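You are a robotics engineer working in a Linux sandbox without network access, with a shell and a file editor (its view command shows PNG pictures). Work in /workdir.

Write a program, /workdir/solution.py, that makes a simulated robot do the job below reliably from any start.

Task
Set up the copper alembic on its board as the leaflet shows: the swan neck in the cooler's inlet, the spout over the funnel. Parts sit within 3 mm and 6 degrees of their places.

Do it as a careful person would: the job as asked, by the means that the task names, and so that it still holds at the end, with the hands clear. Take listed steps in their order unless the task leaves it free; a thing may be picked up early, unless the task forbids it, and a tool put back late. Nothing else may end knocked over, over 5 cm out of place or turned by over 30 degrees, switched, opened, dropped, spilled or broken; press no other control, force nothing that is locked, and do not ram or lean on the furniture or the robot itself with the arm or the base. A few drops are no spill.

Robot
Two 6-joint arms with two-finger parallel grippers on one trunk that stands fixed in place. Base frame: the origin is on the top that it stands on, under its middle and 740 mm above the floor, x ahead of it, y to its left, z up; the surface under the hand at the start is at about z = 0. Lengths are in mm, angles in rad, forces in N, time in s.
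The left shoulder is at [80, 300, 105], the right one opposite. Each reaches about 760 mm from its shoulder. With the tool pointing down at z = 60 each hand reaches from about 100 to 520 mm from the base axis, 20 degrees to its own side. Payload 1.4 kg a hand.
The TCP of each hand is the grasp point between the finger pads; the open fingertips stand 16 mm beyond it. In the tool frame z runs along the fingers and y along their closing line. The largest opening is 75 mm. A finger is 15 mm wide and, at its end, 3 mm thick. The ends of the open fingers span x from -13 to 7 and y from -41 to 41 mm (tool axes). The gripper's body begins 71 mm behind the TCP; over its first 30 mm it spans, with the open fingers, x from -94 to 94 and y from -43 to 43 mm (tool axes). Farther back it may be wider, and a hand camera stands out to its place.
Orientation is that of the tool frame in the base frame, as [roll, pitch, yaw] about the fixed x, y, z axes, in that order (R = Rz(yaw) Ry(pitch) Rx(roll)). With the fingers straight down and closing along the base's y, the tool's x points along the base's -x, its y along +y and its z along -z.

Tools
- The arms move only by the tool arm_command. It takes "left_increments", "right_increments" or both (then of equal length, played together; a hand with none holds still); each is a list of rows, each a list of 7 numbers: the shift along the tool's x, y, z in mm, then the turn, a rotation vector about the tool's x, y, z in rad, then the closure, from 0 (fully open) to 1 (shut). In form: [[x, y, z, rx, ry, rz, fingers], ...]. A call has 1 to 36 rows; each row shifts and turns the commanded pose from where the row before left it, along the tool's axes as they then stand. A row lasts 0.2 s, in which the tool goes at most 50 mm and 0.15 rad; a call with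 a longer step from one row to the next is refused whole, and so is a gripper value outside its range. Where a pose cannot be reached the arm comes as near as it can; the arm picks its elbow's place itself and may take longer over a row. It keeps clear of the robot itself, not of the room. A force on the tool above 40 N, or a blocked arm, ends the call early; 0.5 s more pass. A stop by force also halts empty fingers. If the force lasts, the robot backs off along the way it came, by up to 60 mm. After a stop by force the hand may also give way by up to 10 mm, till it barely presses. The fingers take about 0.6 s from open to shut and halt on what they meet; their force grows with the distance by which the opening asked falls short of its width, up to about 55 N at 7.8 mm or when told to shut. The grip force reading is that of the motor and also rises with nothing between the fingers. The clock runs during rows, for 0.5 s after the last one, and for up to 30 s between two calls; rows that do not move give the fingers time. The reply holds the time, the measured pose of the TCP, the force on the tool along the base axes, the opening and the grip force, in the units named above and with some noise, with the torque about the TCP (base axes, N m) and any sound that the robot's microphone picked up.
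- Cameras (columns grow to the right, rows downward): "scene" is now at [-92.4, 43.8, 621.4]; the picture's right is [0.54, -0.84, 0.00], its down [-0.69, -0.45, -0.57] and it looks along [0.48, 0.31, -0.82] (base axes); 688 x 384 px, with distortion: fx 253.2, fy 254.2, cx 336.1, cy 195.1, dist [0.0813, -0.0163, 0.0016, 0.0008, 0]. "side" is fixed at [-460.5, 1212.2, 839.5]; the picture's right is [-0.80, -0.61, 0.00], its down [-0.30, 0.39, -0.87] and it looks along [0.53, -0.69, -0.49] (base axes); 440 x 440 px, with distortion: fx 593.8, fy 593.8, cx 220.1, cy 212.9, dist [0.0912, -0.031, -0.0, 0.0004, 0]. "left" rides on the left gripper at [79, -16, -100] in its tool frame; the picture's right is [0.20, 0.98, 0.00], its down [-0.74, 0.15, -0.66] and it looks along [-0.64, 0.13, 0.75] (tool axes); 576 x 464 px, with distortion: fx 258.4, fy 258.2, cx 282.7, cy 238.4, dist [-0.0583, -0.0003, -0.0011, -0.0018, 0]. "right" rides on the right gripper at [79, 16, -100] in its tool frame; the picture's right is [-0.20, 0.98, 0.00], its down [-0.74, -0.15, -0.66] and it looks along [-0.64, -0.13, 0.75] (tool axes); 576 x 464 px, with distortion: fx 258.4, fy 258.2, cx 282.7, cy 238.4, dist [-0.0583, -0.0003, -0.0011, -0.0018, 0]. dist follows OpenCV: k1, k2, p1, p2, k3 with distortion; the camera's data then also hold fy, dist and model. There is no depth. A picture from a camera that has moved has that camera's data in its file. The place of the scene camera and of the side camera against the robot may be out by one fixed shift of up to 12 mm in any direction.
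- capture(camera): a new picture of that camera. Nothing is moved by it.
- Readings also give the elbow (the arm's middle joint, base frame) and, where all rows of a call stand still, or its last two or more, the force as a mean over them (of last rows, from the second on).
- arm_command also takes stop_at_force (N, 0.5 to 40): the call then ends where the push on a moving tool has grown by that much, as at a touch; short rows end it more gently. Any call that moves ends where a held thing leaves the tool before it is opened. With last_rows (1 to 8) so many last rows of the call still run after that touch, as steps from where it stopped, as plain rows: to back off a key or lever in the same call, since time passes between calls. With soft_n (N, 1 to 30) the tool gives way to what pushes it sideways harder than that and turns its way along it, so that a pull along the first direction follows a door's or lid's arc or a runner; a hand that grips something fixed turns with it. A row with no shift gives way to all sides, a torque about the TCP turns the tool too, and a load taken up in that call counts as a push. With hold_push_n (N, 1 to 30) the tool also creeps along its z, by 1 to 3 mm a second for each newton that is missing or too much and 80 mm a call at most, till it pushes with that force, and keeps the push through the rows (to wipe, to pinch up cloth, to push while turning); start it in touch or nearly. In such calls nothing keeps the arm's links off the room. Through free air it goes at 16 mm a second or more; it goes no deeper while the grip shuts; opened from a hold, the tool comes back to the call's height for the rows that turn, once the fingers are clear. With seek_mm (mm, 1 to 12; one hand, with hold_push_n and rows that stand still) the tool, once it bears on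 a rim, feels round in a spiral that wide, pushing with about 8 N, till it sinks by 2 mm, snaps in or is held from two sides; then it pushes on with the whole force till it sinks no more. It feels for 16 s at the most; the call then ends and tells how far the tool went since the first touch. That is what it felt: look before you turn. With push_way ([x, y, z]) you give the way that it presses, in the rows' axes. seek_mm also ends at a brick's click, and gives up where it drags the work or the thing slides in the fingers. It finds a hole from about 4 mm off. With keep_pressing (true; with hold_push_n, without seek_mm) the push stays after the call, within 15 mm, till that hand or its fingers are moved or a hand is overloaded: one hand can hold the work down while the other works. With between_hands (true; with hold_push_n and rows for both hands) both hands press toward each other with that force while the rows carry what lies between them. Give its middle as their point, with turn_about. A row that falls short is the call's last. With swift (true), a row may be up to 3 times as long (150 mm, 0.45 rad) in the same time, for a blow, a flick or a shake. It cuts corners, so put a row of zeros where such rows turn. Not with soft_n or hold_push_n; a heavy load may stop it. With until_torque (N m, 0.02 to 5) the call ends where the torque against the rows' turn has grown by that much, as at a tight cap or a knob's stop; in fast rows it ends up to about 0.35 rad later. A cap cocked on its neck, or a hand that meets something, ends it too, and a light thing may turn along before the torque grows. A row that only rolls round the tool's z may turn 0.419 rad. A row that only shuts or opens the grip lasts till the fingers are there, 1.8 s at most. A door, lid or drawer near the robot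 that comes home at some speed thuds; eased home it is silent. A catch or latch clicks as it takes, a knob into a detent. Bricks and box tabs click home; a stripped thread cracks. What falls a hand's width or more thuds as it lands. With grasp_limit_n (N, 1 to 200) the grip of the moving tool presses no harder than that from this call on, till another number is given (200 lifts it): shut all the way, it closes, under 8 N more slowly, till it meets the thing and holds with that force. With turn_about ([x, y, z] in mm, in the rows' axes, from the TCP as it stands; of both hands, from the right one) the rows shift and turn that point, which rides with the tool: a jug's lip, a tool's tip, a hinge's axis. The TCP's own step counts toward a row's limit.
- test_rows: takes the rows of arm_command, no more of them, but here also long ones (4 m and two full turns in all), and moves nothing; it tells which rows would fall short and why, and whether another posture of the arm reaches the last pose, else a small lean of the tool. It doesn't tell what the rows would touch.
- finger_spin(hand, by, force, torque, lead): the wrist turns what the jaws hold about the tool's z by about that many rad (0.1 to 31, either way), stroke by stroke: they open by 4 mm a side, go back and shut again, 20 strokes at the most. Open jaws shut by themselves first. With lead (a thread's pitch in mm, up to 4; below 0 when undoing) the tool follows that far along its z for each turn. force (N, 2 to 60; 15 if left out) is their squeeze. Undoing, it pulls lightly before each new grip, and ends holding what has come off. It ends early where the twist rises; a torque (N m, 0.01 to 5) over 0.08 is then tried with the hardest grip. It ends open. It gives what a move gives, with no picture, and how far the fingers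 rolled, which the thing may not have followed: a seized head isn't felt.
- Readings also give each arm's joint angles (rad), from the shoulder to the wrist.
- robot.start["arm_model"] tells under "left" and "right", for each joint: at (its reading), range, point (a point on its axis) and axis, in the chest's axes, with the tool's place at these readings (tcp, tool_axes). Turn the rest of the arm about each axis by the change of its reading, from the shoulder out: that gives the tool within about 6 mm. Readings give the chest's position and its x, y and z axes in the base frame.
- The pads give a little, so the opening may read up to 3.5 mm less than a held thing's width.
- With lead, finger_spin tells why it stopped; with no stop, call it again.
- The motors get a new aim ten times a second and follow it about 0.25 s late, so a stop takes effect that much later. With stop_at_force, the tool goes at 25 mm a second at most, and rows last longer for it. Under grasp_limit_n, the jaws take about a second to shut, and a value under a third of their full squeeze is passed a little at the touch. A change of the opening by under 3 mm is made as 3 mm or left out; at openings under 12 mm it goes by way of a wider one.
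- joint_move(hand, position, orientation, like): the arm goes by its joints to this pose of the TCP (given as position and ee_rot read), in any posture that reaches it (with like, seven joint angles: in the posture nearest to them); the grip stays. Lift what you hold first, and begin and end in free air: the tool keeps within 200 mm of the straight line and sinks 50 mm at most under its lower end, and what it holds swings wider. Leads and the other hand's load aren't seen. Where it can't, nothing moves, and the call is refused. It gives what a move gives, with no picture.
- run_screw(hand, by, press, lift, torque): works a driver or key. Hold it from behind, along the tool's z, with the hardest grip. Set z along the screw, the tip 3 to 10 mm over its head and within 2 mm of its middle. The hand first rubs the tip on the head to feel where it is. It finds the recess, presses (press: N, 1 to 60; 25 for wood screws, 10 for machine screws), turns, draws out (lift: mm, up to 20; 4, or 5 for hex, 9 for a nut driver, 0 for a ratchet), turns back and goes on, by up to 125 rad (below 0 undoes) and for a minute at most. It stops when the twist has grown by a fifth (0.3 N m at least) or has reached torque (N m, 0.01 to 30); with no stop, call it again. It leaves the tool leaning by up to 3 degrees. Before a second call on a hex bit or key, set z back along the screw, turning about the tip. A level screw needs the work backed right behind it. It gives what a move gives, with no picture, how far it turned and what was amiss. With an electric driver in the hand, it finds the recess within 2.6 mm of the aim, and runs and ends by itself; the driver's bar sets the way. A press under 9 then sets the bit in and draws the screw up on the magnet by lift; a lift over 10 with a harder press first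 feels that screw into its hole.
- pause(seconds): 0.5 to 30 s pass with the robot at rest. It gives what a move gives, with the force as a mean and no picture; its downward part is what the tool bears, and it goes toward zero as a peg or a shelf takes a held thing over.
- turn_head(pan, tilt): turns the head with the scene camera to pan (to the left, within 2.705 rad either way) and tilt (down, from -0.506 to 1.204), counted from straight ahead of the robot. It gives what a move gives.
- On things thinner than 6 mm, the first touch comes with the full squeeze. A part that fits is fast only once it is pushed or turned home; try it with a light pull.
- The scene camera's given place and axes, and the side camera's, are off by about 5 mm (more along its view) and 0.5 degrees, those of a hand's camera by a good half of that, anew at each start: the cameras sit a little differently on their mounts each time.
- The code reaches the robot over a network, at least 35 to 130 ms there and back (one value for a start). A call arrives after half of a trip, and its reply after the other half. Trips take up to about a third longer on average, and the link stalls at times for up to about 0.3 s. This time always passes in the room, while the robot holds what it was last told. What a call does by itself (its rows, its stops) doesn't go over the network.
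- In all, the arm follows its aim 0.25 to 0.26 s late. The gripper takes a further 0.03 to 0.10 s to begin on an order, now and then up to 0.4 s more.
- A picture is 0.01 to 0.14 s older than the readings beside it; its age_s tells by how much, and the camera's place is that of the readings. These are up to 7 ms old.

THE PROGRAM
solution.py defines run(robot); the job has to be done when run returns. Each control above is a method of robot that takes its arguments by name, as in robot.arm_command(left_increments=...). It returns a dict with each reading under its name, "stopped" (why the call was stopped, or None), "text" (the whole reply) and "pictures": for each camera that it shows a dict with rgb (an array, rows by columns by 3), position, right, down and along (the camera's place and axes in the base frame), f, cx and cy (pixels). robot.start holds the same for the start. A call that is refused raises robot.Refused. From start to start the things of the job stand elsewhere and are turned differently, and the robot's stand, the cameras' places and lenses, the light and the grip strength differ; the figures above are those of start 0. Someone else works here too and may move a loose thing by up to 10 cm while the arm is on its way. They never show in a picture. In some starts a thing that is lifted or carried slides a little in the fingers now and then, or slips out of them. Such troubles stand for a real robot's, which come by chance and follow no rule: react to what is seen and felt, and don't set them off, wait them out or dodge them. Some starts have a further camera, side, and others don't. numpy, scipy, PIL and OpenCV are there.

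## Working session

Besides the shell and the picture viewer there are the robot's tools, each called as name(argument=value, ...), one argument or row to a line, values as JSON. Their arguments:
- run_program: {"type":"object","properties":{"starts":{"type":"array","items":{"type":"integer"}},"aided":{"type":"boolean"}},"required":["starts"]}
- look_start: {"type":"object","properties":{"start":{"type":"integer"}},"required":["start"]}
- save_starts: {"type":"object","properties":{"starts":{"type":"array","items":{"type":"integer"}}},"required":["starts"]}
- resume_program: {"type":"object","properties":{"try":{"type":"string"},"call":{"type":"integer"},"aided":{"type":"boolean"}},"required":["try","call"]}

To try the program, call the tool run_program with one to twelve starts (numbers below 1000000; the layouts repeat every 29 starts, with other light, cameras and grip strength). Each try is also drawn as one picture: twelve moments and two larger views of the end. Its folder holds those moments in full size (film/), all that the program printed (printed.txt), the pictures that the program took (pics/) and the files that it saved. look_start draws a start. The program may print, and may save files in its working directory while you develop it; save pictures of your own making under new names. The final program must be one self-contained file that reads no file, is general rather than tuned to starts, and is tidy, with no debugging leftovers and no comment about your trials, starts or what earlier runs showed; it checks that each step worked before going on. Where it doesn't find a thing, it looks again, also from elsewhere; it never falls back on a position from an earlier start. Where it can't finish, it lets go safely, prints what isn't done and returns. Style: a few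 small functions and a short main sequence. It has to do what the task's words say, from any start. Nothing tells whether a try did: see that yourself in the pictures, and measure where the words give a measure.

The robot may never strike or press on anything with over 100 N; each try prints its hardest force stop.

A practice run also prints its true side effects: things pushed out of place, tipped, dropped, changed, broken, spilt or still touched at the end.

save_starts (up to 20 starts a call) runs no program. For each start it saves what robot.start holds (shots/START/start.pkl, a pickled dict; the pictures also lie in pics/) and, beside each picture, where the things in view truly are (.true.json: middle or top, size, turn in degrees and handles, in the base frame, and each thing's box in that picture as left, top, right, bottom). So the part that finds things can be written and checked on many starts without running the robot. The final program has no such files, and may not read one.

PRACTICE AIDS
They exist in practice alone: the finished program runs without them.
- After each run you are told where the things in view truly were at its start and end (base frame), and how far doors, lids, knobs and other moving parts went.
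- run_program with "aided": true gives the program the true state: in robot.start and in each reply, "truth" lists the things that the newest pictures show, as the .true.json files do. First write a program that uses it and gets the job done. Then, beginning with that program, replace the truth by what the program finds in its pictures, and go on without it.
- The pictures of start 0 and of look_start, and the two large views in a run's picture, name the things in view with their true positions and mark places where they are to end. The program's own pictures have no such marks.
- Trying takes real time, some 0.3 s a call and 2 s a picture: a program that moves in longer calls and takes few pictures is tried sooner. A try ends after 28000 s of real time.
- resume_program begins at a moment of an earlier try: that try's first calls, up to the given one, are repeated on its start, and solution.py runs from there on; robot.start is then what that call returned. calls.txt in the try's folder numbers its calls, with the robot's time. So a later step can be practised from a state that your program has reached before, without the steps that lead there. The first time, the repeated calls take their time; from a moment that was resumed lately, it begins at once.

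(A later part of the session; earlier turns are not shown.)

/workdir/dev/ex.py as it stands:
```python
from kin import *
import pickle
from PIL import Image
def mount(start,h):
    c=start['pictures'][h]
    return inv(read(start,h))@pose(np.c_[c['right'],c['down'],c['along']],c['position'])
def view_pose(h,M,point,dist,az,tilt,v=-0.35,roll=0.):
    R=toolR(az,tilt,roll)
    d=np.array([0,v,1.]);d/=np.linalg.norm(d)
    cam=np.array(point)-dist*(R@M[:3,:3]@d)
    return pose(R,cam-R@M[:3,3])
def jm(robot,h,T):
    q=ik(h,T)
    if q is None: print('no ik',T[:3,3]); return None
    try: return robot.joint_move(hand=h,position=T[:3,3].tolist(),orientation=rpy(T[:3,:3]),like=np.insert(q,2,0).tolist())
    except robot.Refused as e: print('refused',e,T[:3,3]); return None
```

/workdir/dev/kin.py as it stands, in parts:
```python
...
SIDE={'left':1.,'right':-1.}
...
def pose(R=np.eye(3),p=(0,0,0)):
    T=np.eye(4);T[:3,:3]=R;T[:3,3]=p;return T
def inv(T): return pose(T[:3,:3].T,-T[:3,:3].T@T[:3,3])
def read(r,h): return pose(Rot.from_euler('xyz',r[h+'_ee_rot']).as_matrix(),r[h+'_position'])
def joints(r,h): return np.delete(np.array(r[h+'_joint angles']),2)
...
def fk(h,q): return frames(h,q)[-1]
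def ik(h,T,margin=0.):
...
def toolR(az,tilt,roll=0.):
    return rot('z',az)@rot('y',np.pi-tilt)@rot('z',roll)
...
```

```bash
cd /workdir; head -8 runs/005_start0/printed.txt | cut -c1-300; python3 - <<'E'
from PIL import Image
W=Image.new('RGB',(576*3,300*2))
for i,k in enumerate([4,5,7,0,2,3]): W.paste(Image.open(f'runs/005_start0/leaf{k}.png').crop((0,164,576,464)),(576*(i%3),300*(i//3)))
W.save('/tmp/a.png')
E
```

```text
[[ 2.03500e-01 -7.38200e-01 -6.43100e-01  7.94966e+01]
 [ 9.79200e-01  1.52400e-01  1.34800e-01 -1.61031e+01]
 [-1.40000e-03 -6.57100e-01  7.53800e-01 -9.93954e+01]
 [ 0.00000e+00  0.00000e+00  0.00000e+00  1.00000e+00]] [[-2.033000e-01 -7.390000e-01 -6.424000e-01  7.865610e+01]
 [ 9.791000e-01 -1.530000e-01 -1.339000e-01  1.703300e+01]
 [ 6.000000e-04 -6.562000e-01  7.546000e-01 -1.007956e+02]
 [ 0.000000e+00  0.000000e+00  0.000000e+00  1.000000e+00]]
[{'name': 'still board', 'centre': [298.0, 186.0, 12.0], 'size': [270.0, 150.0, 23.0], 'yaw': 143.0, 'tilt': 0, 'foot_top_z': [0.0, 23.0]}, {'name': 'spirit burner', 'centre': [119.0, 429.0, 26.0], 'size': [50.0, 50.0, 52.0], 'yaw': -21.0, 'tilt': 0, 'foot_top_z': [0.0, 52.0]}, {'name': 'burner trip
```

View /tmp/a.png

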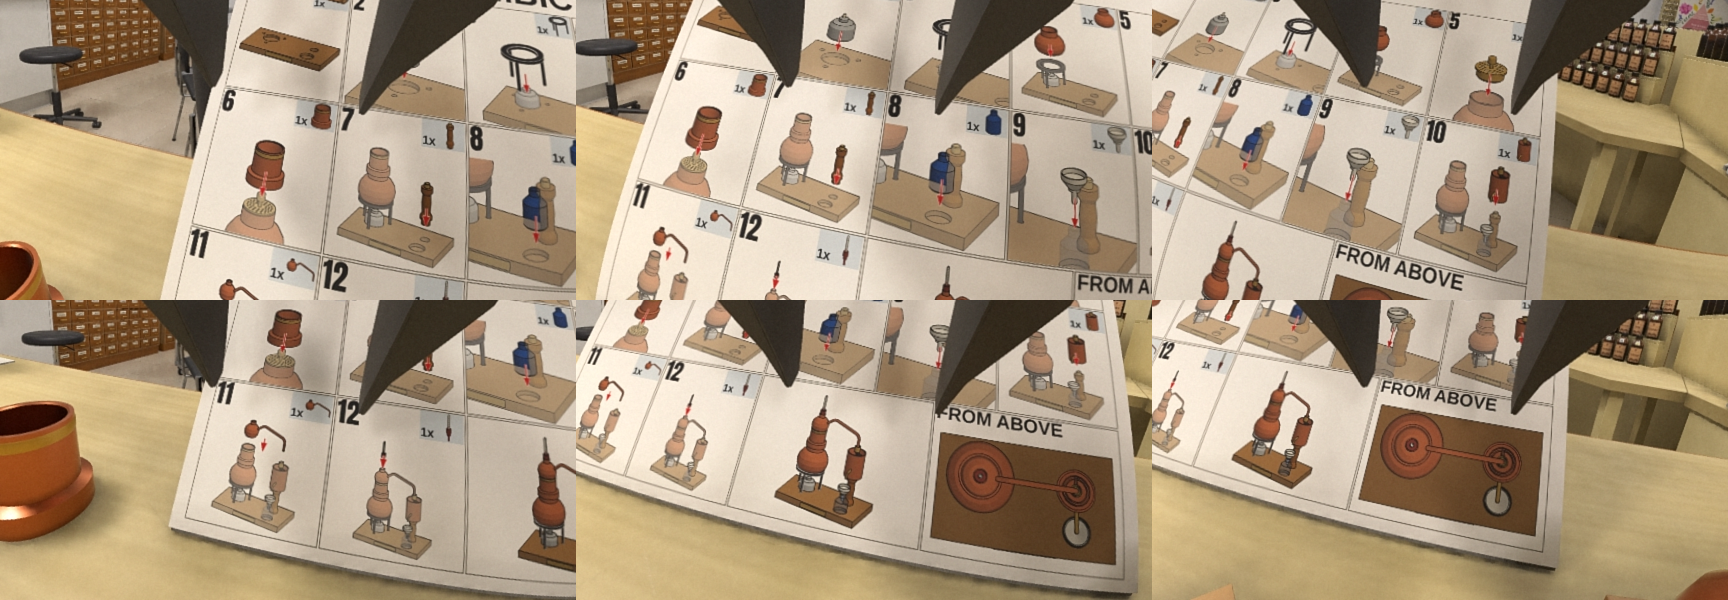

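```bash
cd /workdir; cat >> dev/ex.py <<'E'
def rows_between(A,B,grip,step=30,turn=0.1):
    D=inv(A)@B; w=Rot.from_matrix(D[:3,:3]).as_rotvec()
    n=int(max(1,np.ceil(np.linalg.norm(D[:3,3])/step),np.ceil(np.linalg.norm(w)/turn)))
    P=[A@pose(Rot.from_rotvec(w*i/n).as_matrix(),D[:3,3]*i/n) for i in range(n+1)]
    return rows_of(P,grip)
def rows_of(P,grip):
    out=[]
    for a,b in zip(P,P[1:]):
        D=inv(a)@b; out.append([*map(float,D[:3,3]),*map(float,Rot.from_matrix(D[:3,:3]).as_rotvec()),grip])
    return out
class X:
    def __init__(s,robot): s.robot=robot; s.r=robot.start; s.M={h:mount(robot.start,h) for h in SIDE}; s.log=[]; s.grip={'left':0.,'right':0.}
    def rows(s,h,rows,**k):
        for i in range(0,len(rows),36):
            s.r=s.robot.arm_command(**{h+'_increments':rows[i:i+36]},**k)
            if s.r['stopped']: print('stopped',s.r['stopped']); break
        return s.r
    def lin(s,h,T,**k): return s.rows(h,rows_between(read(s.r,h),T,s.grip[h],k.pop('step',30)),**k)
    def jnt(s,h,*Ts):
        qs=[joints(s.r,h)]+[ik(h,T) for T in Ts]
        if any(q is None for q in qs): print('no ik',h,Ts[-1][:3,3].round()); return None
        P=[fk(h,qs[0])]
        for a,b in zip(qs,qs[1:]):
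            n=int(np.ceil(max(np.abs(b-a).max()/0.06,np.abs((b-a)[1:4].sum())/0.06,1)))
            P+=[fk(h,a+(b-a)*i/n) for i in range(1,n+1)]
        return s.rows(h,rows_of(P,s.grip[h]))
    def cap(s,cam,tag=''):
        c=s.robot.capture(camera=cam); s.r=c
        s.log.append((tag,cam,{k:v for k,v in c.items() if k!='text'})); return c['pictures'][cam]
    def save(s): pickle.dump((s.robot.start,s.log),open('log.pkl','wb'))
def az_to(h,p): return np.arctan2(p[1]-300*SIDE[h],p[0]-60)
def high(h,az): return pose(toolR(az,np.radians(35)),(60+330*np.cos(az),300*SIDE[h]+330*np.sin(az),270))
E
cat > solution.py <<'E'
import sys; sys.path.insert(0,'/workdir/dev')
from ex import *
def run(robot):
    x=X(robot)
    tr={t['name']:t for t in robot.start['truth']}
    for h in SIDE: x.jnt(h,high(h,0))
    h='right'
    for d in ([1,0,0],[0,1,0],[0,0,1],[-1,0,0],[0,-1,0],[0,0,-1]):
        T0=read(x.r,h);o=[]
        for i in range(8):
            r=x.rows(h,[d+[0,0,0,0]]); o.append((inv(T0)@read(r,h))[:3,3].round(1).tolist())
        print(d,o,r[h+'_wrist_force'])
    for h,names in (('left',['still board','herb column','herb sieve','burner tripod','copper pot','spirit burner']),('right',['receiver bottle','cooler pillar','swan neck helmet','coil cooler','small funnel','still thermometer'])):
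        for n in names:
            t=tr[n];p=np.array(t['centre']);a=az_to(h,p)
            top=np.r_[p[:2],t['foot_top_z'][1]]
            for tilt,dist,pt,v in ((0,150,top,-0.5),(15,150,top,-0.4),(35,160,(p+top)/2,-0.3),(55,165,top,-0.3)):
                T=view_pose(h,x.M[h],pt,dist,a,np.radians(tilt),v)
                if ik(h,T,0.03) is None or (tilt>40 and (top[2]<55 or n=='burner tripod' or n=='small funnel')): continue
                x.jnt(h,high(h,a),T); x.cap(h,f'{n} {tilt}')
                x.jnt(h,high(h,a))
    x.jnt('left',pose(toolR(-0.7,np.radians(60)),(330,70,300)))
    x.jnt('right',pose(toolR(1.0,np.radians(45)),(180,-90,340)))
    x.cap('right','hand');x.cap('left','hand')
    robot.turn_head(pan=0,tilt=0.7); x.cap('scene','hand')
    x.save()
E
```

```text
(no output)
```

run_program(
  starts=[0],
  aided=true,
)

```text
start 0: the program crashed; ended at 50 s after 52 calls; force stops 0; side effects: none; picture: runs/006_start0/film.png
truly, at the start (base frame, mm): still board middle [298.0, 186.0, 12.0], turned 143.0 degrees; spirit burner middle [119.0, 429.0, 26.0], turned -21.0 degrees; burner tripod middle [276.0, 440.0, 40.0], turned 126.0 degrees; copper pot middle [155.0, 590.0, 46.0], turned 11.0 degrees; herb sieve middle [342.0, 607.0, 21.0], turned 42.0 degrees; herb column middle [494.0, 528.0, 31.0], turned -95.0 degrees; cooler pillar middle [446.0, -122.0, 84.0], turned -88.0 degrees; receiver bottle middle [297.0, -243.0, 30.0], turned 92.0 degrees; small funnel middle [150.0, -36.0, 42.0], turned -69.0 degrees; coil cooler middle [305.0, -73.0, 50.0], turned 23.0 degrees; swan neck helmet middle [470.0, -76.0, 52.0], turned -63.0 degrees; still thermometer middle [171.0, -92.0, 58.0], turned -69.0 degrees;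 leaflet middle [605.0, 228.0, 133.0], turned -88.0 degrees; helmet rest middle [444.0, -67.0, 20.0], turned -88.0 degrees; glass rest middle [160.0, -64.0, 20.0], turned -69.0 degrees; stepped side middle [430.0, 715.0, 92.0], turned 180.0 degrees
truly, at the end (base frame, mm): still board middle [298.0, 186.0, 12.0], turned 143.0 degrees; spirit burner middle [119.0, 429.0, 26.0], turned -21.0 degrees; burner tripod middle [276.0, 440.0, 40.0], turned 126.0 degrees; copper pot middle [155.0, 590.0, 46.0], turned 11.0 degrees; herb sieve middle [342.0, 607.0, 21.0], turned 42.0 degrees; herb column middle [494.0, 528.0, 31.0], turned -95.0 degrees; cooler pillar middle [446.0, -122.0, 84.0], turned -88.0 degrees; receiver bottle middle [297.0, -243.0, 30.0], turned 92.0 degrees; small funnel middle [150.0, -36.0, 42.0], turned -69.0 degrees; coil cooler middle [305.0, -73.0, 50.0], turned 23.0 degrees; swan neck helmet middle [470.0, -76.0, 52.0], turned -63.0 degrees; still thermometer middle [171.0, -92.0, 58.0], turned -69.0 degrees; leaflet middle [605.0, 228.0, 133.0], turned -88.0 degrees; helmet rest middle [444.0, -67.0, 20.0], turned -88.0 degrees; glass rest middle [160.0, -64.0, 20.0], turned -69.0 degrees
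[1, 0, 0] [[0.2, -0.6, -0.8], [0.2, -0.6, -0.9], [1.0, -0.5, -2.0], [2.3, -0.2, -2.2], [3.3, -0.6, -2.1], [4.6, -0.2, -2.4], [4.6, -0.2, -2.4], [5.7, -0.4, -2.2]] [0.3, 0.1, 1.3]
[0, 1, 0] [[0.9, 0.7, -0.1], [1.1, 2.1, 0.8], [1.1, 3.2, 0.7], [1.0, 4.6, 0.9], [0.9, 5.0, 0.6], [1.0, 5.7, 0.6], [1.0, 6.5, 0.7], [0.8, 7.6, 0.4]] [-1.4, -0.5, -3.2]
[0, 0, 1] [[-0.2, 0.8, 0.3], [-0.2, 1.3, 0.5], [-0.5, 1.0, 1.4], [-1.0, 0.8, 1.5], [-0.2, 0.7, 2.9], [-0.2, 0.2, 3.6], [-0.3, 0.3, 5.1], [-0.5, 0.5, 5.2]] [0.3, -0.6, 0.1]
[-1, 0, 0] [[0.0, 0.1, 0.0], [-0.1, 0.7, 0.8], [-1.5, 0.3, 1.3], [-3.0, 0.6, 1.1], [-4.7, 0.7, 1.6], [-5.8, 0.4, 1.8], [-7.2, 0.5, 1.7], [-8.4, 0.3, 1.2]] [0.0, -0.9, -1.4]
[0, -1, 0] [[-0.4, -0.4, 0.1], [-0.7, -2.1, 0.2], [-0.4, -3.3, 0.3], [-0.6, -4.1, 0.3], [-0.5, -5.3, 0.2], [-0.9, -6.5, 0.3], [-0.8, -6.9, 0.2], [-0.5, -7.3, -0.0]] [0.9, -0.1, 1.4]
[0, 0, -1] [[0.3, -0.1, -0.1], [1.2, -0.2, -0.2], [1.6, -1.2, -0.7], [1.5, -1.0, -1.5], [1.3, -0.8, -2.6], [1.5, -1.1, -3.5], [1.5, -1.1, -3.5], [1.5, -0.8, -4.3]] [-0.2, 0.4, -2.0]
Traceback (most recent call last):
  File "solution.py", line 21, in run
    x.jnt(h,high(h,a))
    ~~~~~^^^^^^^^^^^^^
  File "/workdir/dev/ex.py", line 36, in jnt
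    qs=[joints(s.r,h)]+[ik(h,T) for T in Ts]
        ~~~~~~^^^^^^^
  File "/workdir/dev/kin.py", line 11, in joints
    def joints(r,h): return np.delete(np.array(r[h+'_joint angles']),2)
                                               ~^^^^^^^^^^^^^^^^^^^
KeyError: 'left_joint angles'
```

```bash
cd /workdir; python3 - <<'E'
s=open('dev/ex.py').read()
s=s.replace("c=s.robot.capture(camera=cam); s.r=c\n","c=s.robot.capture(camera=cam); c={**s.r,**c}\n")
open('dev/ex.py','w').write(s)
s=open('solution.py').read()
a=s.index("    h='right'\n");b=s.index("    for h,names")
open('solution.py','w').write(s[:a]+s[b:])
E
```

```text
(no output)
```

run_program(
  starts=[0],
  aided=true,
)

```text
start 0: the program ran to its end; ended at 276 s after 113 calls; force stops 0; side effects: none; picture: runs/007_start0/film.png
truly, at the start (base frame, mm): still board middle [298.0, 186.0, 12.0], turned 143.0 degrees; spirit burner middle [119.0, 429.0, 26.0], turned -21.0 degrees; burner tripod middle [276.0, 440.0, 40.0], turned 126.0 degrees; copper pot middle [155.0, 590.0, 46.0], turned 11.0 degrees; herb sieve middle [342.0, 607.0, 21.0], turned 42.0 degrees; herb column middle [494.0, 528.0, 31.0], turned -95.0 degrees; cooler pillar middle [446.0, -122.0, 84.0], turned -88.0 degrees; receiver bottle middle [297.0, -243.0, 30.0], turned 92.0 degrees; small funnel middle [150.0, -36.0, 42.0], turned -69.0 degrees; coil cooler middle [305.0, -73.0, 50.0], turned 23.0 degrees; swan neck helmet middle [470.0, -76.0, 52.0], turned -63.0 degrees; still thermometer middle [171.0, -92.0, 58.0], turned -69.0 degrees; leaflet middle [605.0, 228.0, 133.0], turned -88.0 degrees; helmet rest middle [444.0, -67.0, 20.0], turned -88.0 degrees; glass rest middle [160.0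, -64.0, 20.0], turned -69.0 degrees; stepped side middle [430.0, 715.0, 92.0], turned 180.0 degrees
truly, at the end (base frame, mm): still board middle [270.0, 272.0, 12.0], turned 144.0 degrees; spirit burner middle [119.0, 429.0, 26.0], turned -21.0 degrees; burner tripod middle [276.0, 440.0, 40.0], turned 126.0 degrees; copper pot middle [155.0, 590.0, 46.0], turned 11.0 degrees; herb sieve middle [342.0, 607.0, 21.0], turned 42.0 degrees; herb column middle [494.0, 528.0, 31.0], turned -95.0 degrees; cooler pillar middle [446.0, -122.0, 84.0], turned -95.0 degrees; receiver bottle middle [297.0, -243.0, 30.0], turned 92.0 degrees; small funnel middle [150.0, -36.0, 42.0], turned -69.0 degrees; coil cooler middle [305.0, -73.0, 50.0], turned 23.0 degrees; swan neck helmet middle [470.0, -76.0, 52.0], turned -63.0 degrees; still thermometer middle [171.0, -92.0, 58.0], turned -69.0 degrees; glass rest middle [160.0, -64.0, 20.0], turned -69.0 degrees; helmet rest middle [444.0, -67.0, 20.0], turned -88.0 degrees; leaflet middle [605.0, 228.0, 133.0], turned -88.0 degrees
```

```bash
cd /workdir; cat > dev/sheet.py <<'E'
import pickle,sys,numpy as np,cv2
def sheet(ims,cols,path,scale=1):
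    h=max(i.shape[0] for i in ims);w=max(i.shape[1] for i in ims)
    W=np.zeros((h*((len(ims)+cols-1)//cols),w*cols,3),np.uint8)
    for k,i in enumerate(ims): W[(k//cols)*h:(k//cols)*h+i.shape[0],(k%cols)*w:(k%cols)*w+i.shape[1]]=i
    if scale!=1: W=cv2.resize(W,None,fx=scale,fy=scale,interpolation=cv2.INTER_AREA if scale<1 else cv2.INTER_CUBIC)
    cv2.imwrite(path,W[...,::-1])
def lab(im,t):
    im=np.ascontiguousarray(im).copy();cv2.putText(im,t,(3,14),0,0.5,(0,0,0),3);cv2.putText(im,t,(3,14),0,0.5,(255,255,0),1);return im
E
python3 - <<'E'
import sys;sys.path.insert(0,'dev')
from sheet import *
st,log=pickle.load(open('runs/007_start0/log.pkl','rb'))
for i,(tag,cam,c) in enumerate(log):
    print(i,tag,c['clock'],[(t['centre'],t['yaw']) for t in c['truth'] if t['name'] in('still board','cooler pillar')])
ims=[lab(c['pictures'][cam]['rgb'][::-1,::-1][200:464,140:440],f'{i} {tag}') for i,(tag,cam,c) in enumerate(log[:-3])]
sheet(ims[:20],5,'/tmp/a.png');sheet(ims[20:],5,'/tmp/b.png')
sheet([c['pictures'][cam]['rgb'] for tag,cam,c in log[-3:]],3,'/tmp/c.png')
E
```

```text
0 still board 0 10.1 [([286.0, 220.0, 12.0], 143.0), ([446.0, -122.0, 84.0], -88.0)]
1 still board 15 16.1 [([270.0, 272.0, 12.0], 144.0), ([446.0, -122.0, 84.0], -88.0)]
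2 still board 35 24.1 [([270.0, 272.0, 12.0], 144.0), ([446.0, -122.0, 84.0], -88.0)]
3 herb column 35 34.7 [([270.0, 272.0, 12.0], 144.0), ([446.0, -122.0, 84.0], -88.0)]
4 herb column 55 42.7 [([270.0, 272.0, 12.0], 144.0), ([446.0, -122.0, 84.0], -88.0)]
5 herb sieve 15 51.7 [([270.0, 272.0, 12.0], 144.0), ([446.0, -122.0, 84.0], -88.0)]
6 herb sieve 35 57.9 [([270.0, 272.0, 12.0], 144.0), ([446.0, -122.0, 84.0], -88.0)]
7 burner tripod 0 65.1 [([270.0, 272.0, 12.0], 144.0), ([446.0, -122.0, 84.0], -88.0)]
8 burner tripod 15 70.5 [([270.0, 272.0, 12.0], 144.0), ([446.0, -122.0, 84.0], -88.0)]
9 burner tripod 35 77.3 [([270.0, 272.0, 12.0], 144.0), ([446.0, -122.0, 84.0], -88.0)]
10 copper pot 0 86.8 [([270.0, 272.0, 12.0], 144.0), ([446.0, -122.0, 84.0], -88.0)]
11 copper pot 15 91.8 [([270.0, 272.0, 12.0], 144.0), ([446.0, -122.0, 84.0], -88.0)]
12 copper pot 35 97.6 [([270.0, 272.0, 12.0], 144.0), ([446.0, -122.0, 84.0], -88.0)]
13 copper pot 55 106.2 [([270.0, 272.0, 12.0], 144.0), ([446.0, -122.0, 84.0], -88.0)]
14 spirit burner 0 114.8 [([270.0, 272.0, 12.0], 144.0), ([446.0, -122.0, 84.0], -88.0)]
15 spirit burner 15 122.3 [([270.0, 272.0, 12.0], 144.0), ([446.0, -122.0, 84.0], -88.0)]
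16 spirit burner 35 130.5 [([270.0, 272.0, 12.0], 144.0), ([446.0, -122.0, 84.0], -88.0)]
17 receiver bottle 0 138.2 [([270.0, 272.0, 12.0], 144.0), ([446.0, -122.0, 84.0], -88.0)]
18 receiver bottle 15 144.0 [([270.0, 272.0, 12.0], 144.0), ([446.0, -122.0, 84.0], -88.0)]
19 receiver bottle 35 151.8 [([270.0, 272.0, 12.0], 144.0), ([446.0, -122.0, 84.0], -88.0)]
20 receiver bottle 55 161.3 [([270.0, 272.0, 12.0], 144.0), ([446.0, -122.0, 84.0], -88.0)]
21 cooler pillar 35 169.2 [([270.0, 272.0, 12.0], 144.0), ([446.0, -122.0, 84.0], -88.0)]
22 cooler pillar 55 175.4 [([270.0, 272.0, 12.0], 144.0), ([446.0, -122.0, 84.0], -88.0)]
23 swan neck helmet 35 182.2 [([270.0, 272.0, 12.0], 144.0), ([452.0, -119.0, 85.0], -88.0)]
24 swan neck helmet 55 189.7 [([270.0, 272.0, 12.0], 144.0), ([446.0, -122.0, 84.0], -92.0)]
25 coil cooler 15 197.1 [([270.0, 272.0, 12.0], 144.0), ([446.0, -122.0, 84.0], -95.0)]
26 coil cooler 35 202.5 [([270.0, 272.0, 12.0], 144.0), ([446.0, -122.0, 84.0], -95.0)]
27 coil cooler 55 210.5 [([270.0, 272.0, 12.0], 144.0), ([446.0, -122.0, 84.0], -95.0)]
28 small funnel 0 219.7 [([270.0, 272.0, 12.0], 144.0), ([446.0, -122.0, 84.0], -95.0)]
29 small funnel 15 225.3 [([270.0, 272.0, 12.0], 144.0), ([446.0, -122.0, 84.0], -95.0)]
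30 small funnel 35 232.1 [([270.0, 272.0, 12.0], 144.0), ([446.0, -122.0, 84.0], -95.0)]
31 still thermometer 0 239.7 [([270.0, 272.0, 12.0], 144.0), ([446.0, -122.0, 84.0], -95.0)]
32 still thermometer 15 245.1 [([270.0, 272.0, 12.0], 144.0), ([446.0, -122.0, 84.0], -95.0)]
33 still thermometer 35 251.7 [([270.0, 272.0, 12.0], 144.0), ([446.0, -122.0, 84.0], -95.0)]
34 still thermometer 55 260.5 [([270.0, 272.0, 12.0], 144.0), ([446.0, -122.0, 84.0], -95.0)]
35 hand 273.5 [([270.0, 272.0, 12.0], 144.0), ([446.0, -122.0, 84.0], -95.0)]
36 hand 273.5 [([270.0, 272.0, 12.0], 144.0), ([446.0, -122.0, 84.0], -95.0)]
37 hand 273.5 [([270.0, 272.0, 12.0], 144.0), ([446.0, -122.0, 84.0], -95.0)]
```

View /tmp/a.png

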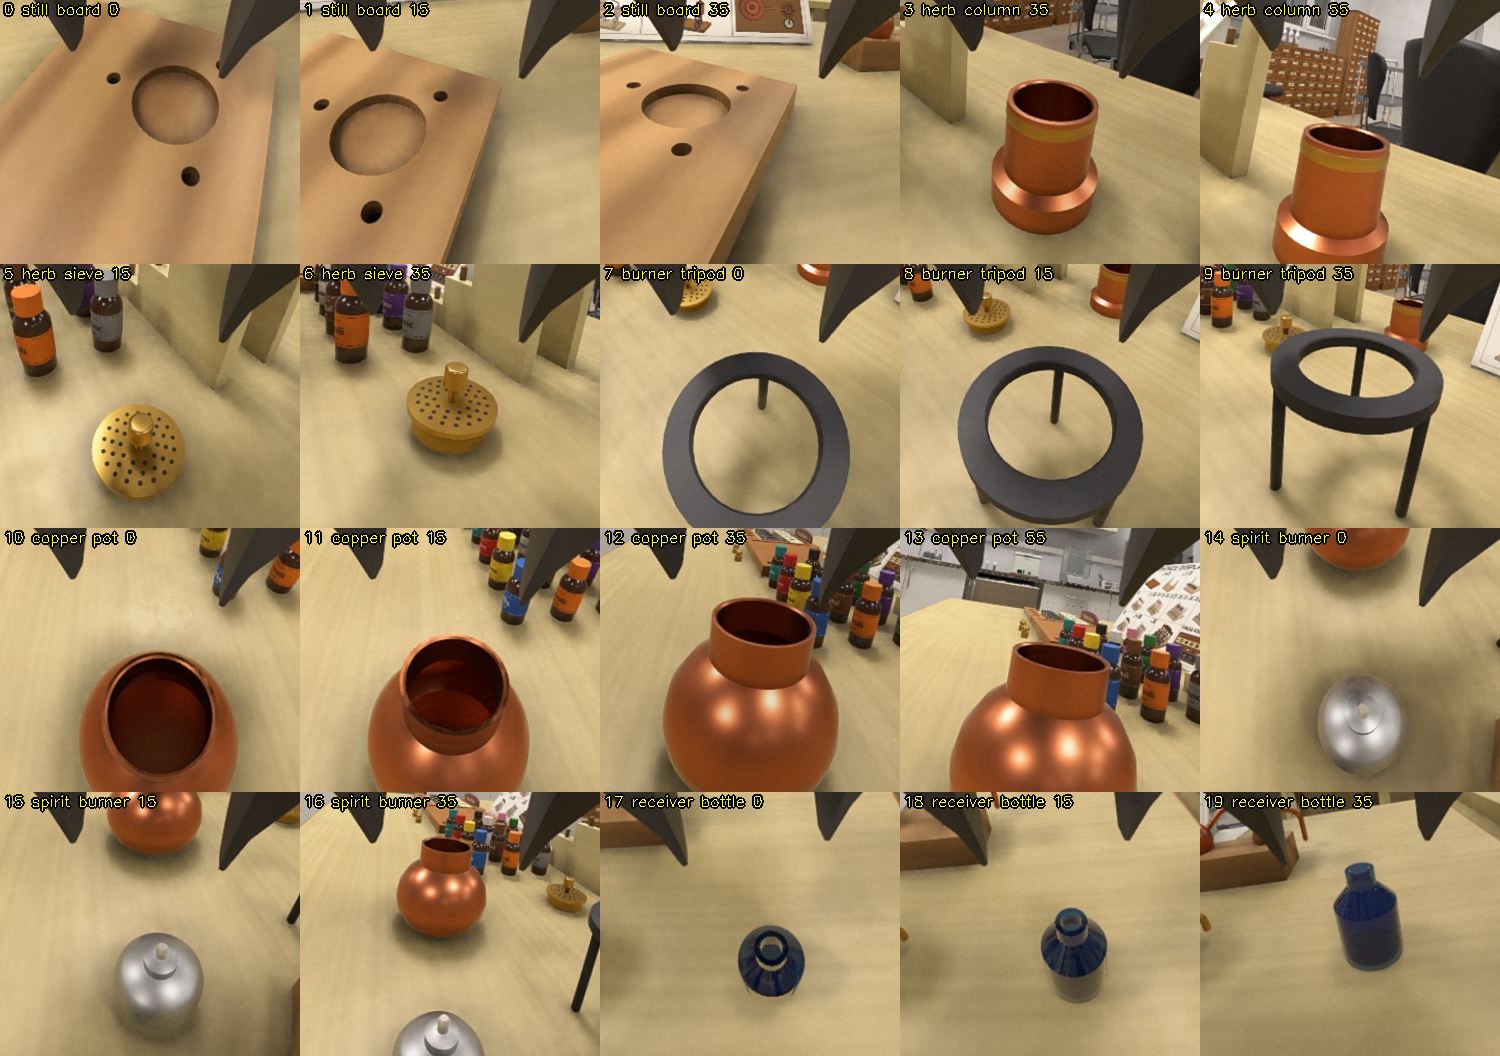

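View /tmp/b.png

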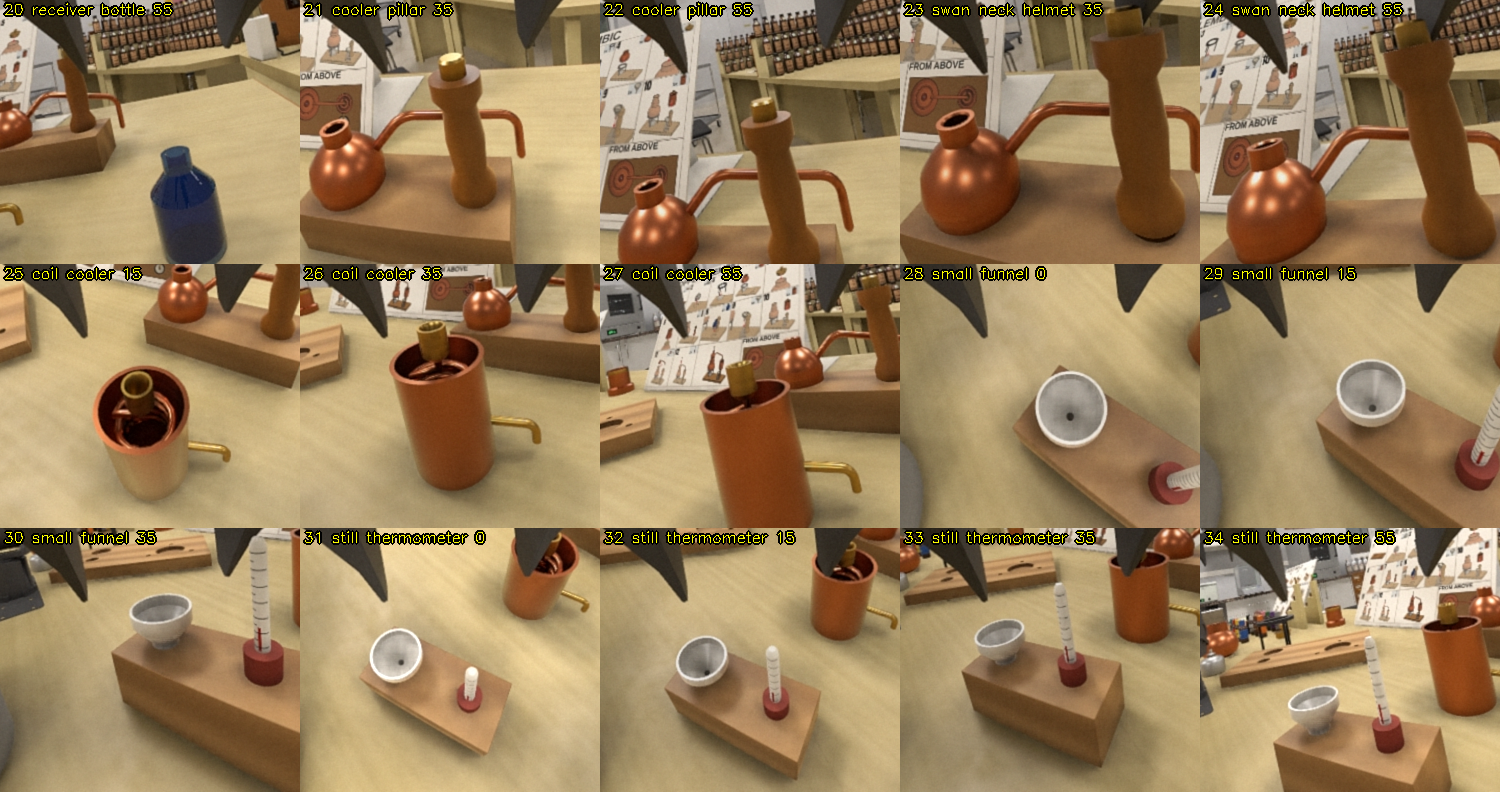

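View /tmp/c.png

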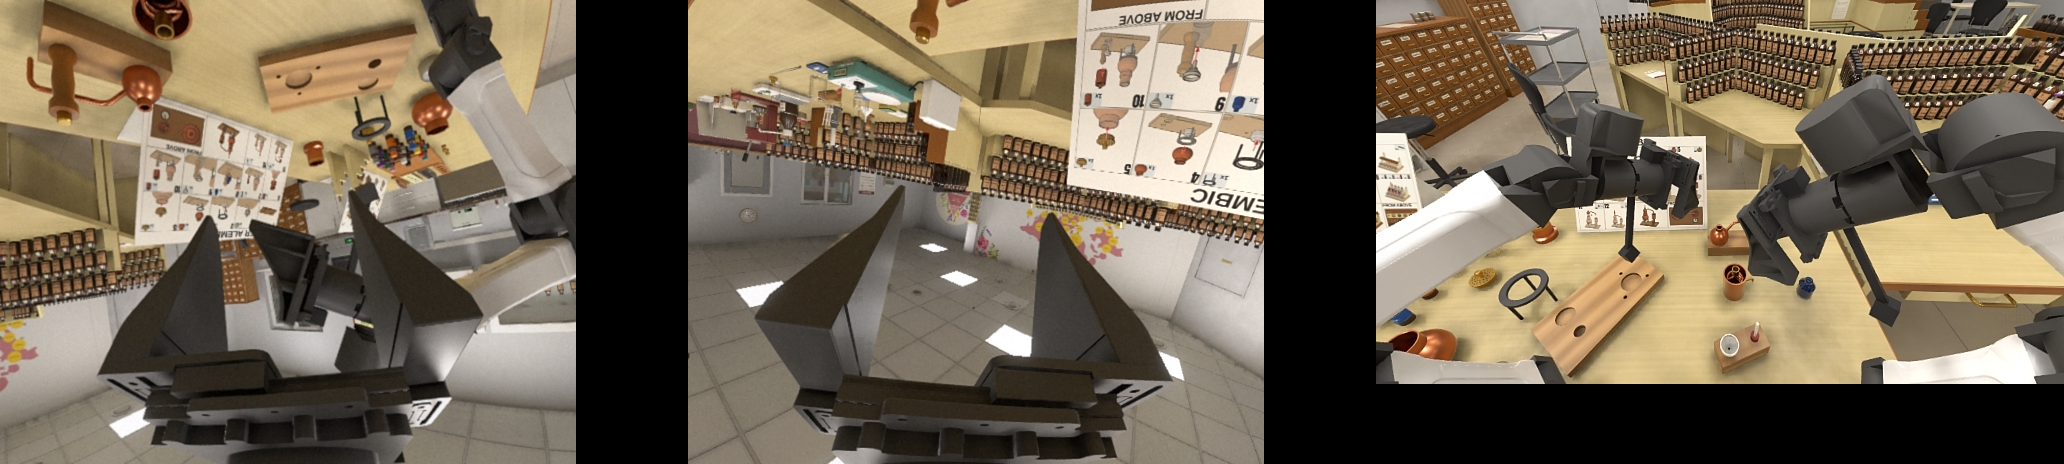

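```bash
cd /workdir
cat > solution.py <<'E'
import sys; sys.path.insert(0,'/workdir/dev')
from ex import *
def up(h): return fk(h,np.array([0,-0.7,1.3,0.9,np.pi/2,0]))
def run(robot):
    x=X(robot)
    rng=np.random.default_rng(int(robot.start['truth'][0]['centre'][0]))
    for h in SIDE: x.jnt(h,high(h,0),up(h))
    for pan in (-0.9,0,0.9):
        x.r=robot.turn_head(pan=pan,tilt=0.9); x.cap('scene','survey')
    for h in SIDE:
        n=0
        for k in range(20000):
            b=np.array([t for t in x.r['truth'] if t['name']=='still board'][0]['centre'])
            pt=b+np.r_[rng.uniform(-50,50,2),10]
            a=az_to(h,pt)+rng.uniform(-1.3,1.3)
            T=view_pose(h,x.M[h],pt,rng.uniform(200,420),a,rng.uniform(-0.2,1.0),rng.uniform(-0.6,-0.3),rng.uniform(-0.3,0.3))
            q=ik(h,T,0.06)
            if q is None or T[2,3]<185 or T[0,3]>470 or T[0,3]<150 or (T@x.M[h])[2,3]<185 or q[1]<-0.5: continue
            q0=joints(x.r,h)
            P=[fk(h,q0+(q-q0)*u) for u in np.linspace(0,1,20)]
            if min(min(p[2,3],(p@x.M[h])[2,3]) for p in P)<175 or max(p[0,3] for p in P)>490 or min(p[0,3] for p in P)<120: continue
            x.jnt(h,T); x.rows(h,[[0]*7]); x.cap(h,'board'); n+=1
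            if n>=24: break
        x.jnt(h,high(h,0),up(h))
    x.save()
E
```

```text
(no output)
```

run_program(
  starts=[17,26,19,14],
  aided=true,
)

```text
start 17: the program ran to its end; ended at 257 s after 155 calls; force stops 0; side effects: none; picture: runs/008_start17/film.png
truly, at the start (base frame, mm): still board middle [381.0, 44.0, 12.0], turned -87.0 degrees; spirit burner middle [148.0, 53.0, 26.0], turned -167.0 degrees; burner tripod middle [195.0, 204.0, 40.0], turned 93.0 degrees; copper pot middle [229.0, 356.0, 46.0], turned 177.0 degrees; herb sieve middle [409.0, 294.0, 21.0], turned 8.0 degrees; herb column middle [539.0, 267.0, 31.0], turned -167.0 degrees; cooler pillar middle [386.0, -349.0, 84.0], turned -82.0 degrees; receiver bottle middle [401.0, -422.0, 30.0], turned 140.0 degrees; small funnel middle [191.0, -244.0, 42.0], turned -80.0 degrees; coil cooler middle [283.0, -316.0, 50.0], turned 1.0 degrees; swan neck helmet middle [530.0, -381.0, 30.0], turned -81.0 degrees; still thermometer middle [201.0, -303.0, 58.0], turned -80.0 degrees; helmet rest middle [379.0, -294.0, 20.0], turned -82.0 degrees; stepped side middle [430.0, 465.0, 92.0], turned 180.0 degrees; stepped side middle [495.0, 465.0, 92.0], turned 180.0 degrees; essence phial middle [369.0, 465.0, 38.0], turned -90.0 degrees
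truly, at the end (base frame, mm): still board middle [381.0, 44.0, 12.0], turned -87.0 degrees; spirit burner middle [148.0, 53.0, 26.0], turned -167.0 degrees; burner tripod middle [195.0, 204.0, 40.0], turned 93.0 degrees; copper pot middle [229.0, 356.0, 46.0], turned 177.0 degrees; herb sieve middle [409.0, 294.0, 21.0], turned 8.0 degrees; herb column middle [539.0, 267.0, 31.0], turned -167.0 degrees; cooler pillar middle [386.0, -349.0, 84.0], turned -82.0 degrees; receiver bottle middle [401.0, -422.0, 30.0], turned 140.0 degrees; small funnel middle [191.0, -244.0, 42.0], turned -80.0 degrees; coil cooler middle [283.0, -316.0, 50.0], turned 1.0 degrees; swan neck helmet middle [530.0, -381.0, 30.0], turned -81.0 degrees; still thermometer middle [201.0, -303.0, 58.0], turned -80.0 degrees

start 26: the program ran to its end; ended at 254 s after 156 calls; force stops 0; side effects: none; picture: runs/008_start26/film.png
truly, at the start (base frame, mm): still board middle [339.0, -20.0, 12.0], turned -93.0 degrees; spirit burner middle [196.0, -100.0, 26.0], turned -97.0 degrees; burner tripod middle [293.0, 252.0, 40.0], turned 106.0 degrees; copper pot middle [220.0, 403.0, 46.0], turned 152.0 degrees; herb sieve middle [159.0, 169.0, 21.0], turned -119.0 degrees; herb column middle [426.0, 353.0, 31.0], turned -146.0 degrees; cooler pillar middle [408.0, -319.0, 84.0], turned -90.0 degrees; receiver bottle middle [141.0, -32.0, 30.0], turned -77.0 degrees; small funnel middle [284.0, -207.0, 42.0], turned -80.0 degrees; coil cooler middle [273.0, -364.0, 50.0], turned 101.0 degrees; swan neck helmet middle [593.0, -299.0, 30.0], turned -3.0 degrees; still thermometer middle [295.0, -266.0, 58.0], turned -80.0 degrees; helmet rest middle [408.0,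 -264.0, 20.0], turned -90.0 degrees; glass rest middle [289.0, -236.0, 20.0], turned -80.0 degrees; stepped side middle [430.0, 515.0, 92.0], turned 180.0 degrees; stepped side middle [495.0, 515.0, 92.0], turned 180.0 degrees
truly, at the end (base frame, mm): still board middle [339.0, -20.0, 12.0], turned -93.0 degrees; spirit burner middle [196.0, -100.0, 26.0], turned -97.0 degrees; burner tripod middle [293.0, 252.0, 40.0], turned 106.0 degrees; copper pot middle [220.0, 403.0, 46.0], turned 152.0 degrees; herb sieve middle [159.0, 169.0, 21.0], turned -119.0 degrees; herb column middle [426.0, 353.0, 31.0], turned -146.0 degrees; cooler pillar middle [408.0, -319.0, 84.0], turned -90.0 degrees; receiver bottle middle [141.0, -32.0, 30.0], turned -77.0 degrees; small funnel middle [284.0, -207.0, 42.0], turned -80.0 degrees; coil cooler middle [273.0, -364.0, 50.0], turned 101.0 degrees; swan neck helmet middle [593.0, -299.0, 30.0], turned -3.0 degrees; still thermometer middle [295.0, -266.0, 58.0], turned -80.0 degrees

start 19: the program ran to its end; ended at 233 s after 157 calls; force stops 0; side effects: none; picture: runs/008_start19/film.png
truly, at the start (base frame, mm): still board middle [373.0, -78.0, 12.0], turned 93.0 degrees; spirit burner middle [121.0, 117.0, 26.0], turned 128.0 degrees; burner tripod middle [354.0, 133.0, 40.0], turned -89.0 degrees; copper pot middle [270.0, 255.0, 46.0], turned -174.0 degrees; herb sieve middle [252.0, 109.0, 21.0], turned -12.0 degrees; herb column middle [498.0, 220.0, 31.0], turned -59.0 degrees; cooler pillar middle [412.0, -409.0, 84.0], turned -94.0 degrees; receiver bottle middle [299.0, -526.0, 30.0], turned 26.0 degrees; small funnel middle [315.0, -326.0, 42.0], turned -124.0 degrees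; coil cooler middle [185.0, -90.0, 50.0], turned 141.0 degrees; swan neck helmet middle [440.0, -365.0, 52.0], turned -69.0 degrees; still thermometer middle [281.0, -376.0, 58.0], turned -124.0 degrees; helmet rest middle [415.0, -354.0, 20.0], turned -94.0 degrees; glass rest middle [298.0, -351.0, 20.0], turned -124.0 degrees; stepped side middle [430.0, 415.0, 92.0], turned 180.0 degrees; stepped side middle [495.0, 415.0, 92.0], turned 180.0 degrees
truly, at the end (base frame, mm): still board middle [373.0, -78.0, 12.0], turned 93.0 degrees; spirit burner middle [121.0, 117.0, 26.0], turned 128.0 degrees; burner tripod middle [354.0, 133.0, 40.0], turned -89.0 degrees; copper pot middle [270.0, 255.0, 46.0], turned -174.0 degrees; herb sieve middle [252.0, 109.0, 21.0], turned -12.0 degrees; herb column middle [498.0, 220.0, 31.0], turned -59.0 degrees; cooler pillar middle [412.0, -409.0, 84.0], turned -94.0 degrees; receiver bottle middle [299.0, -526.0, 30.0], turned 26.0 degrees; small funnel middle [315.0, -326.0, 42.0], turned -124.0 degrees; coil cooler middle [185.0, -90.0, 50.0], turned 141.0 degrees; swan neck helmet middle [440.0, -365.0, 52.0], turned -69.0 degrees; still thermometer middle [281.0, -376.0, 58.0], turned -124.0 degrees

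start 14: the program ran to its end; ended at 249 s after 155 calls; force stops 0; side effects: none; picture: runs/008_start14/film.png
truly, at the start (base frame, mm): still board middle [391.0, 61.0, 12.0], turned 92.0 degrees; spirit burner middle [172.0, 77.0, 26.0], turned -29.0 degrees; burner tripod middle [336.0, 296.0, 40.0], turned -87.0 degrees; copper pot middle [230.0, 431.0, 46.0], turned -161.0 degrees; herb sieve middle [533.0, 369.0, 21.0], turned -147.0 degrees; herb column middle [196.0, 281.0, 31.0], turned -66.0 degrees; cooler pillar middle [441.0, -288.0, 84.0], turned -81.0 degrees; receiver bottle middle [444.0, -362.0, 30.0], turned 42.0 degrees; small funnel middle [147.0, -133.0, 42.0], turned -92.0 degrees; coil cooler middle [305.0, -266.0, 50.0], turned -51.0 degrees; swan neck helmet middle [549.0, -206.0, 46.0], turned -6.0 degrees; still thermometer middle [145.0, -193.0, 58.0], turned -92.0 degrees; helmet rest middle [436.0, -234.0, 20.0], turned -86.0 degrees; stepped side middle [430.0, 565.0, 92.0], turned 180.0 degrees; stepped side middle [495.0, 565.0, 92.0], turned 180.0 degrees; essence phial middle [369.0, 565.0, 38.0], turned -90.0 degrees
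truly, at the end (base frame, mm): still board middle [391.0, 61.0, 12.0], turned 92.0 degrees; spirit burner middle [172.0, 77.0, 26.0], turned -29.0 degrees; burner tripod middle [336.0, 296.0, 40.0], turned -87.0 degrees; copper pot middle [230.0, 431.0, 46.0], turned -161.0 degrees; herb sieve middle [533.0, 369.0, 21.0], turned -147.0 degrees; herb column middle [196.0, 281.0, 31.0], turned -66.0 degrees; cooler pillar middle [440.0, -289.0, 84.0], turned -81.0 degrees; receiver bottle middle [444.0, -362.0, 30.0], turned 42.0 degrees; small funnel middle [147.0, -133.0, 42.0], turned -92.0 degrees; coil cooler middle [305.0, -266.0, 50.0], turned -51.0 degrees; swan neck helmet middle [549.0, -206.0, 46.0], turned -6.0 degrees; still thermometer middle [145.0, -193.0, 58.0], turned -92.0 degrees
```

```bash
cd /workdir; cat > dev/rect.py <<'E'
import sys;sys.path.insert(0,'/workdir/dev')
from sheet import *; from kin import *
def proj(c,P,T=None):
    R=np.c_[c['right'],c['down'],c['along']] if T is None else T[:3,:3]
    p=c['position'] if T is None else T[:3,3]
    X=(P-p)@R; x=X[...,0]/X[...,2]; y=X[...,1]/X[...,2]; r=x*x+y*y; k1,k2,p1,p2,k3=c['dist']; g=1+k1*r+k2*r*r
    return np.stack([c['f']*(x*g+2*p1*x*y+p2*(r+2*x*x))+c['cx'],c['fy']*(y*g+p1*(r+2*y*y)+2*p2*x*y)+c['cy']],-1)
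def tpose(t): return pose(rot('z',np.radians(t['yaw'])),(*t['centre'][:2],0))
E
python3 - <<'E'
import sys;sys.path.insert(0,'dev')
from rect import *
st,log=pickle.load(open('runs/008_start19/log.pkl','rb'))
ims=[c['pictures'][cam]['rgb'] for tag,cam,c in log[:3]]
tag,cam,c=log[1]
t=[t for t in c['truth'] if t['name']=='still board'][0];B=tpose(t)
g=np.stack([*np.meshgrid(np.arange(-172,172,.5),np.arange(96,-96,-.5)),np.full((384,688),23.)],-1)
uv=proj(c['pictures'][cam],g@B[:3,:3].T+B[:3,3]).astype('f4')
ims.append(cv2.remap(c['pictures'][cam]['rgb'],uv,None,cv2.INTER_CUBIC))
sheet(ims,2,'/tmp/a.png')
E
```

```text
(no output)
```

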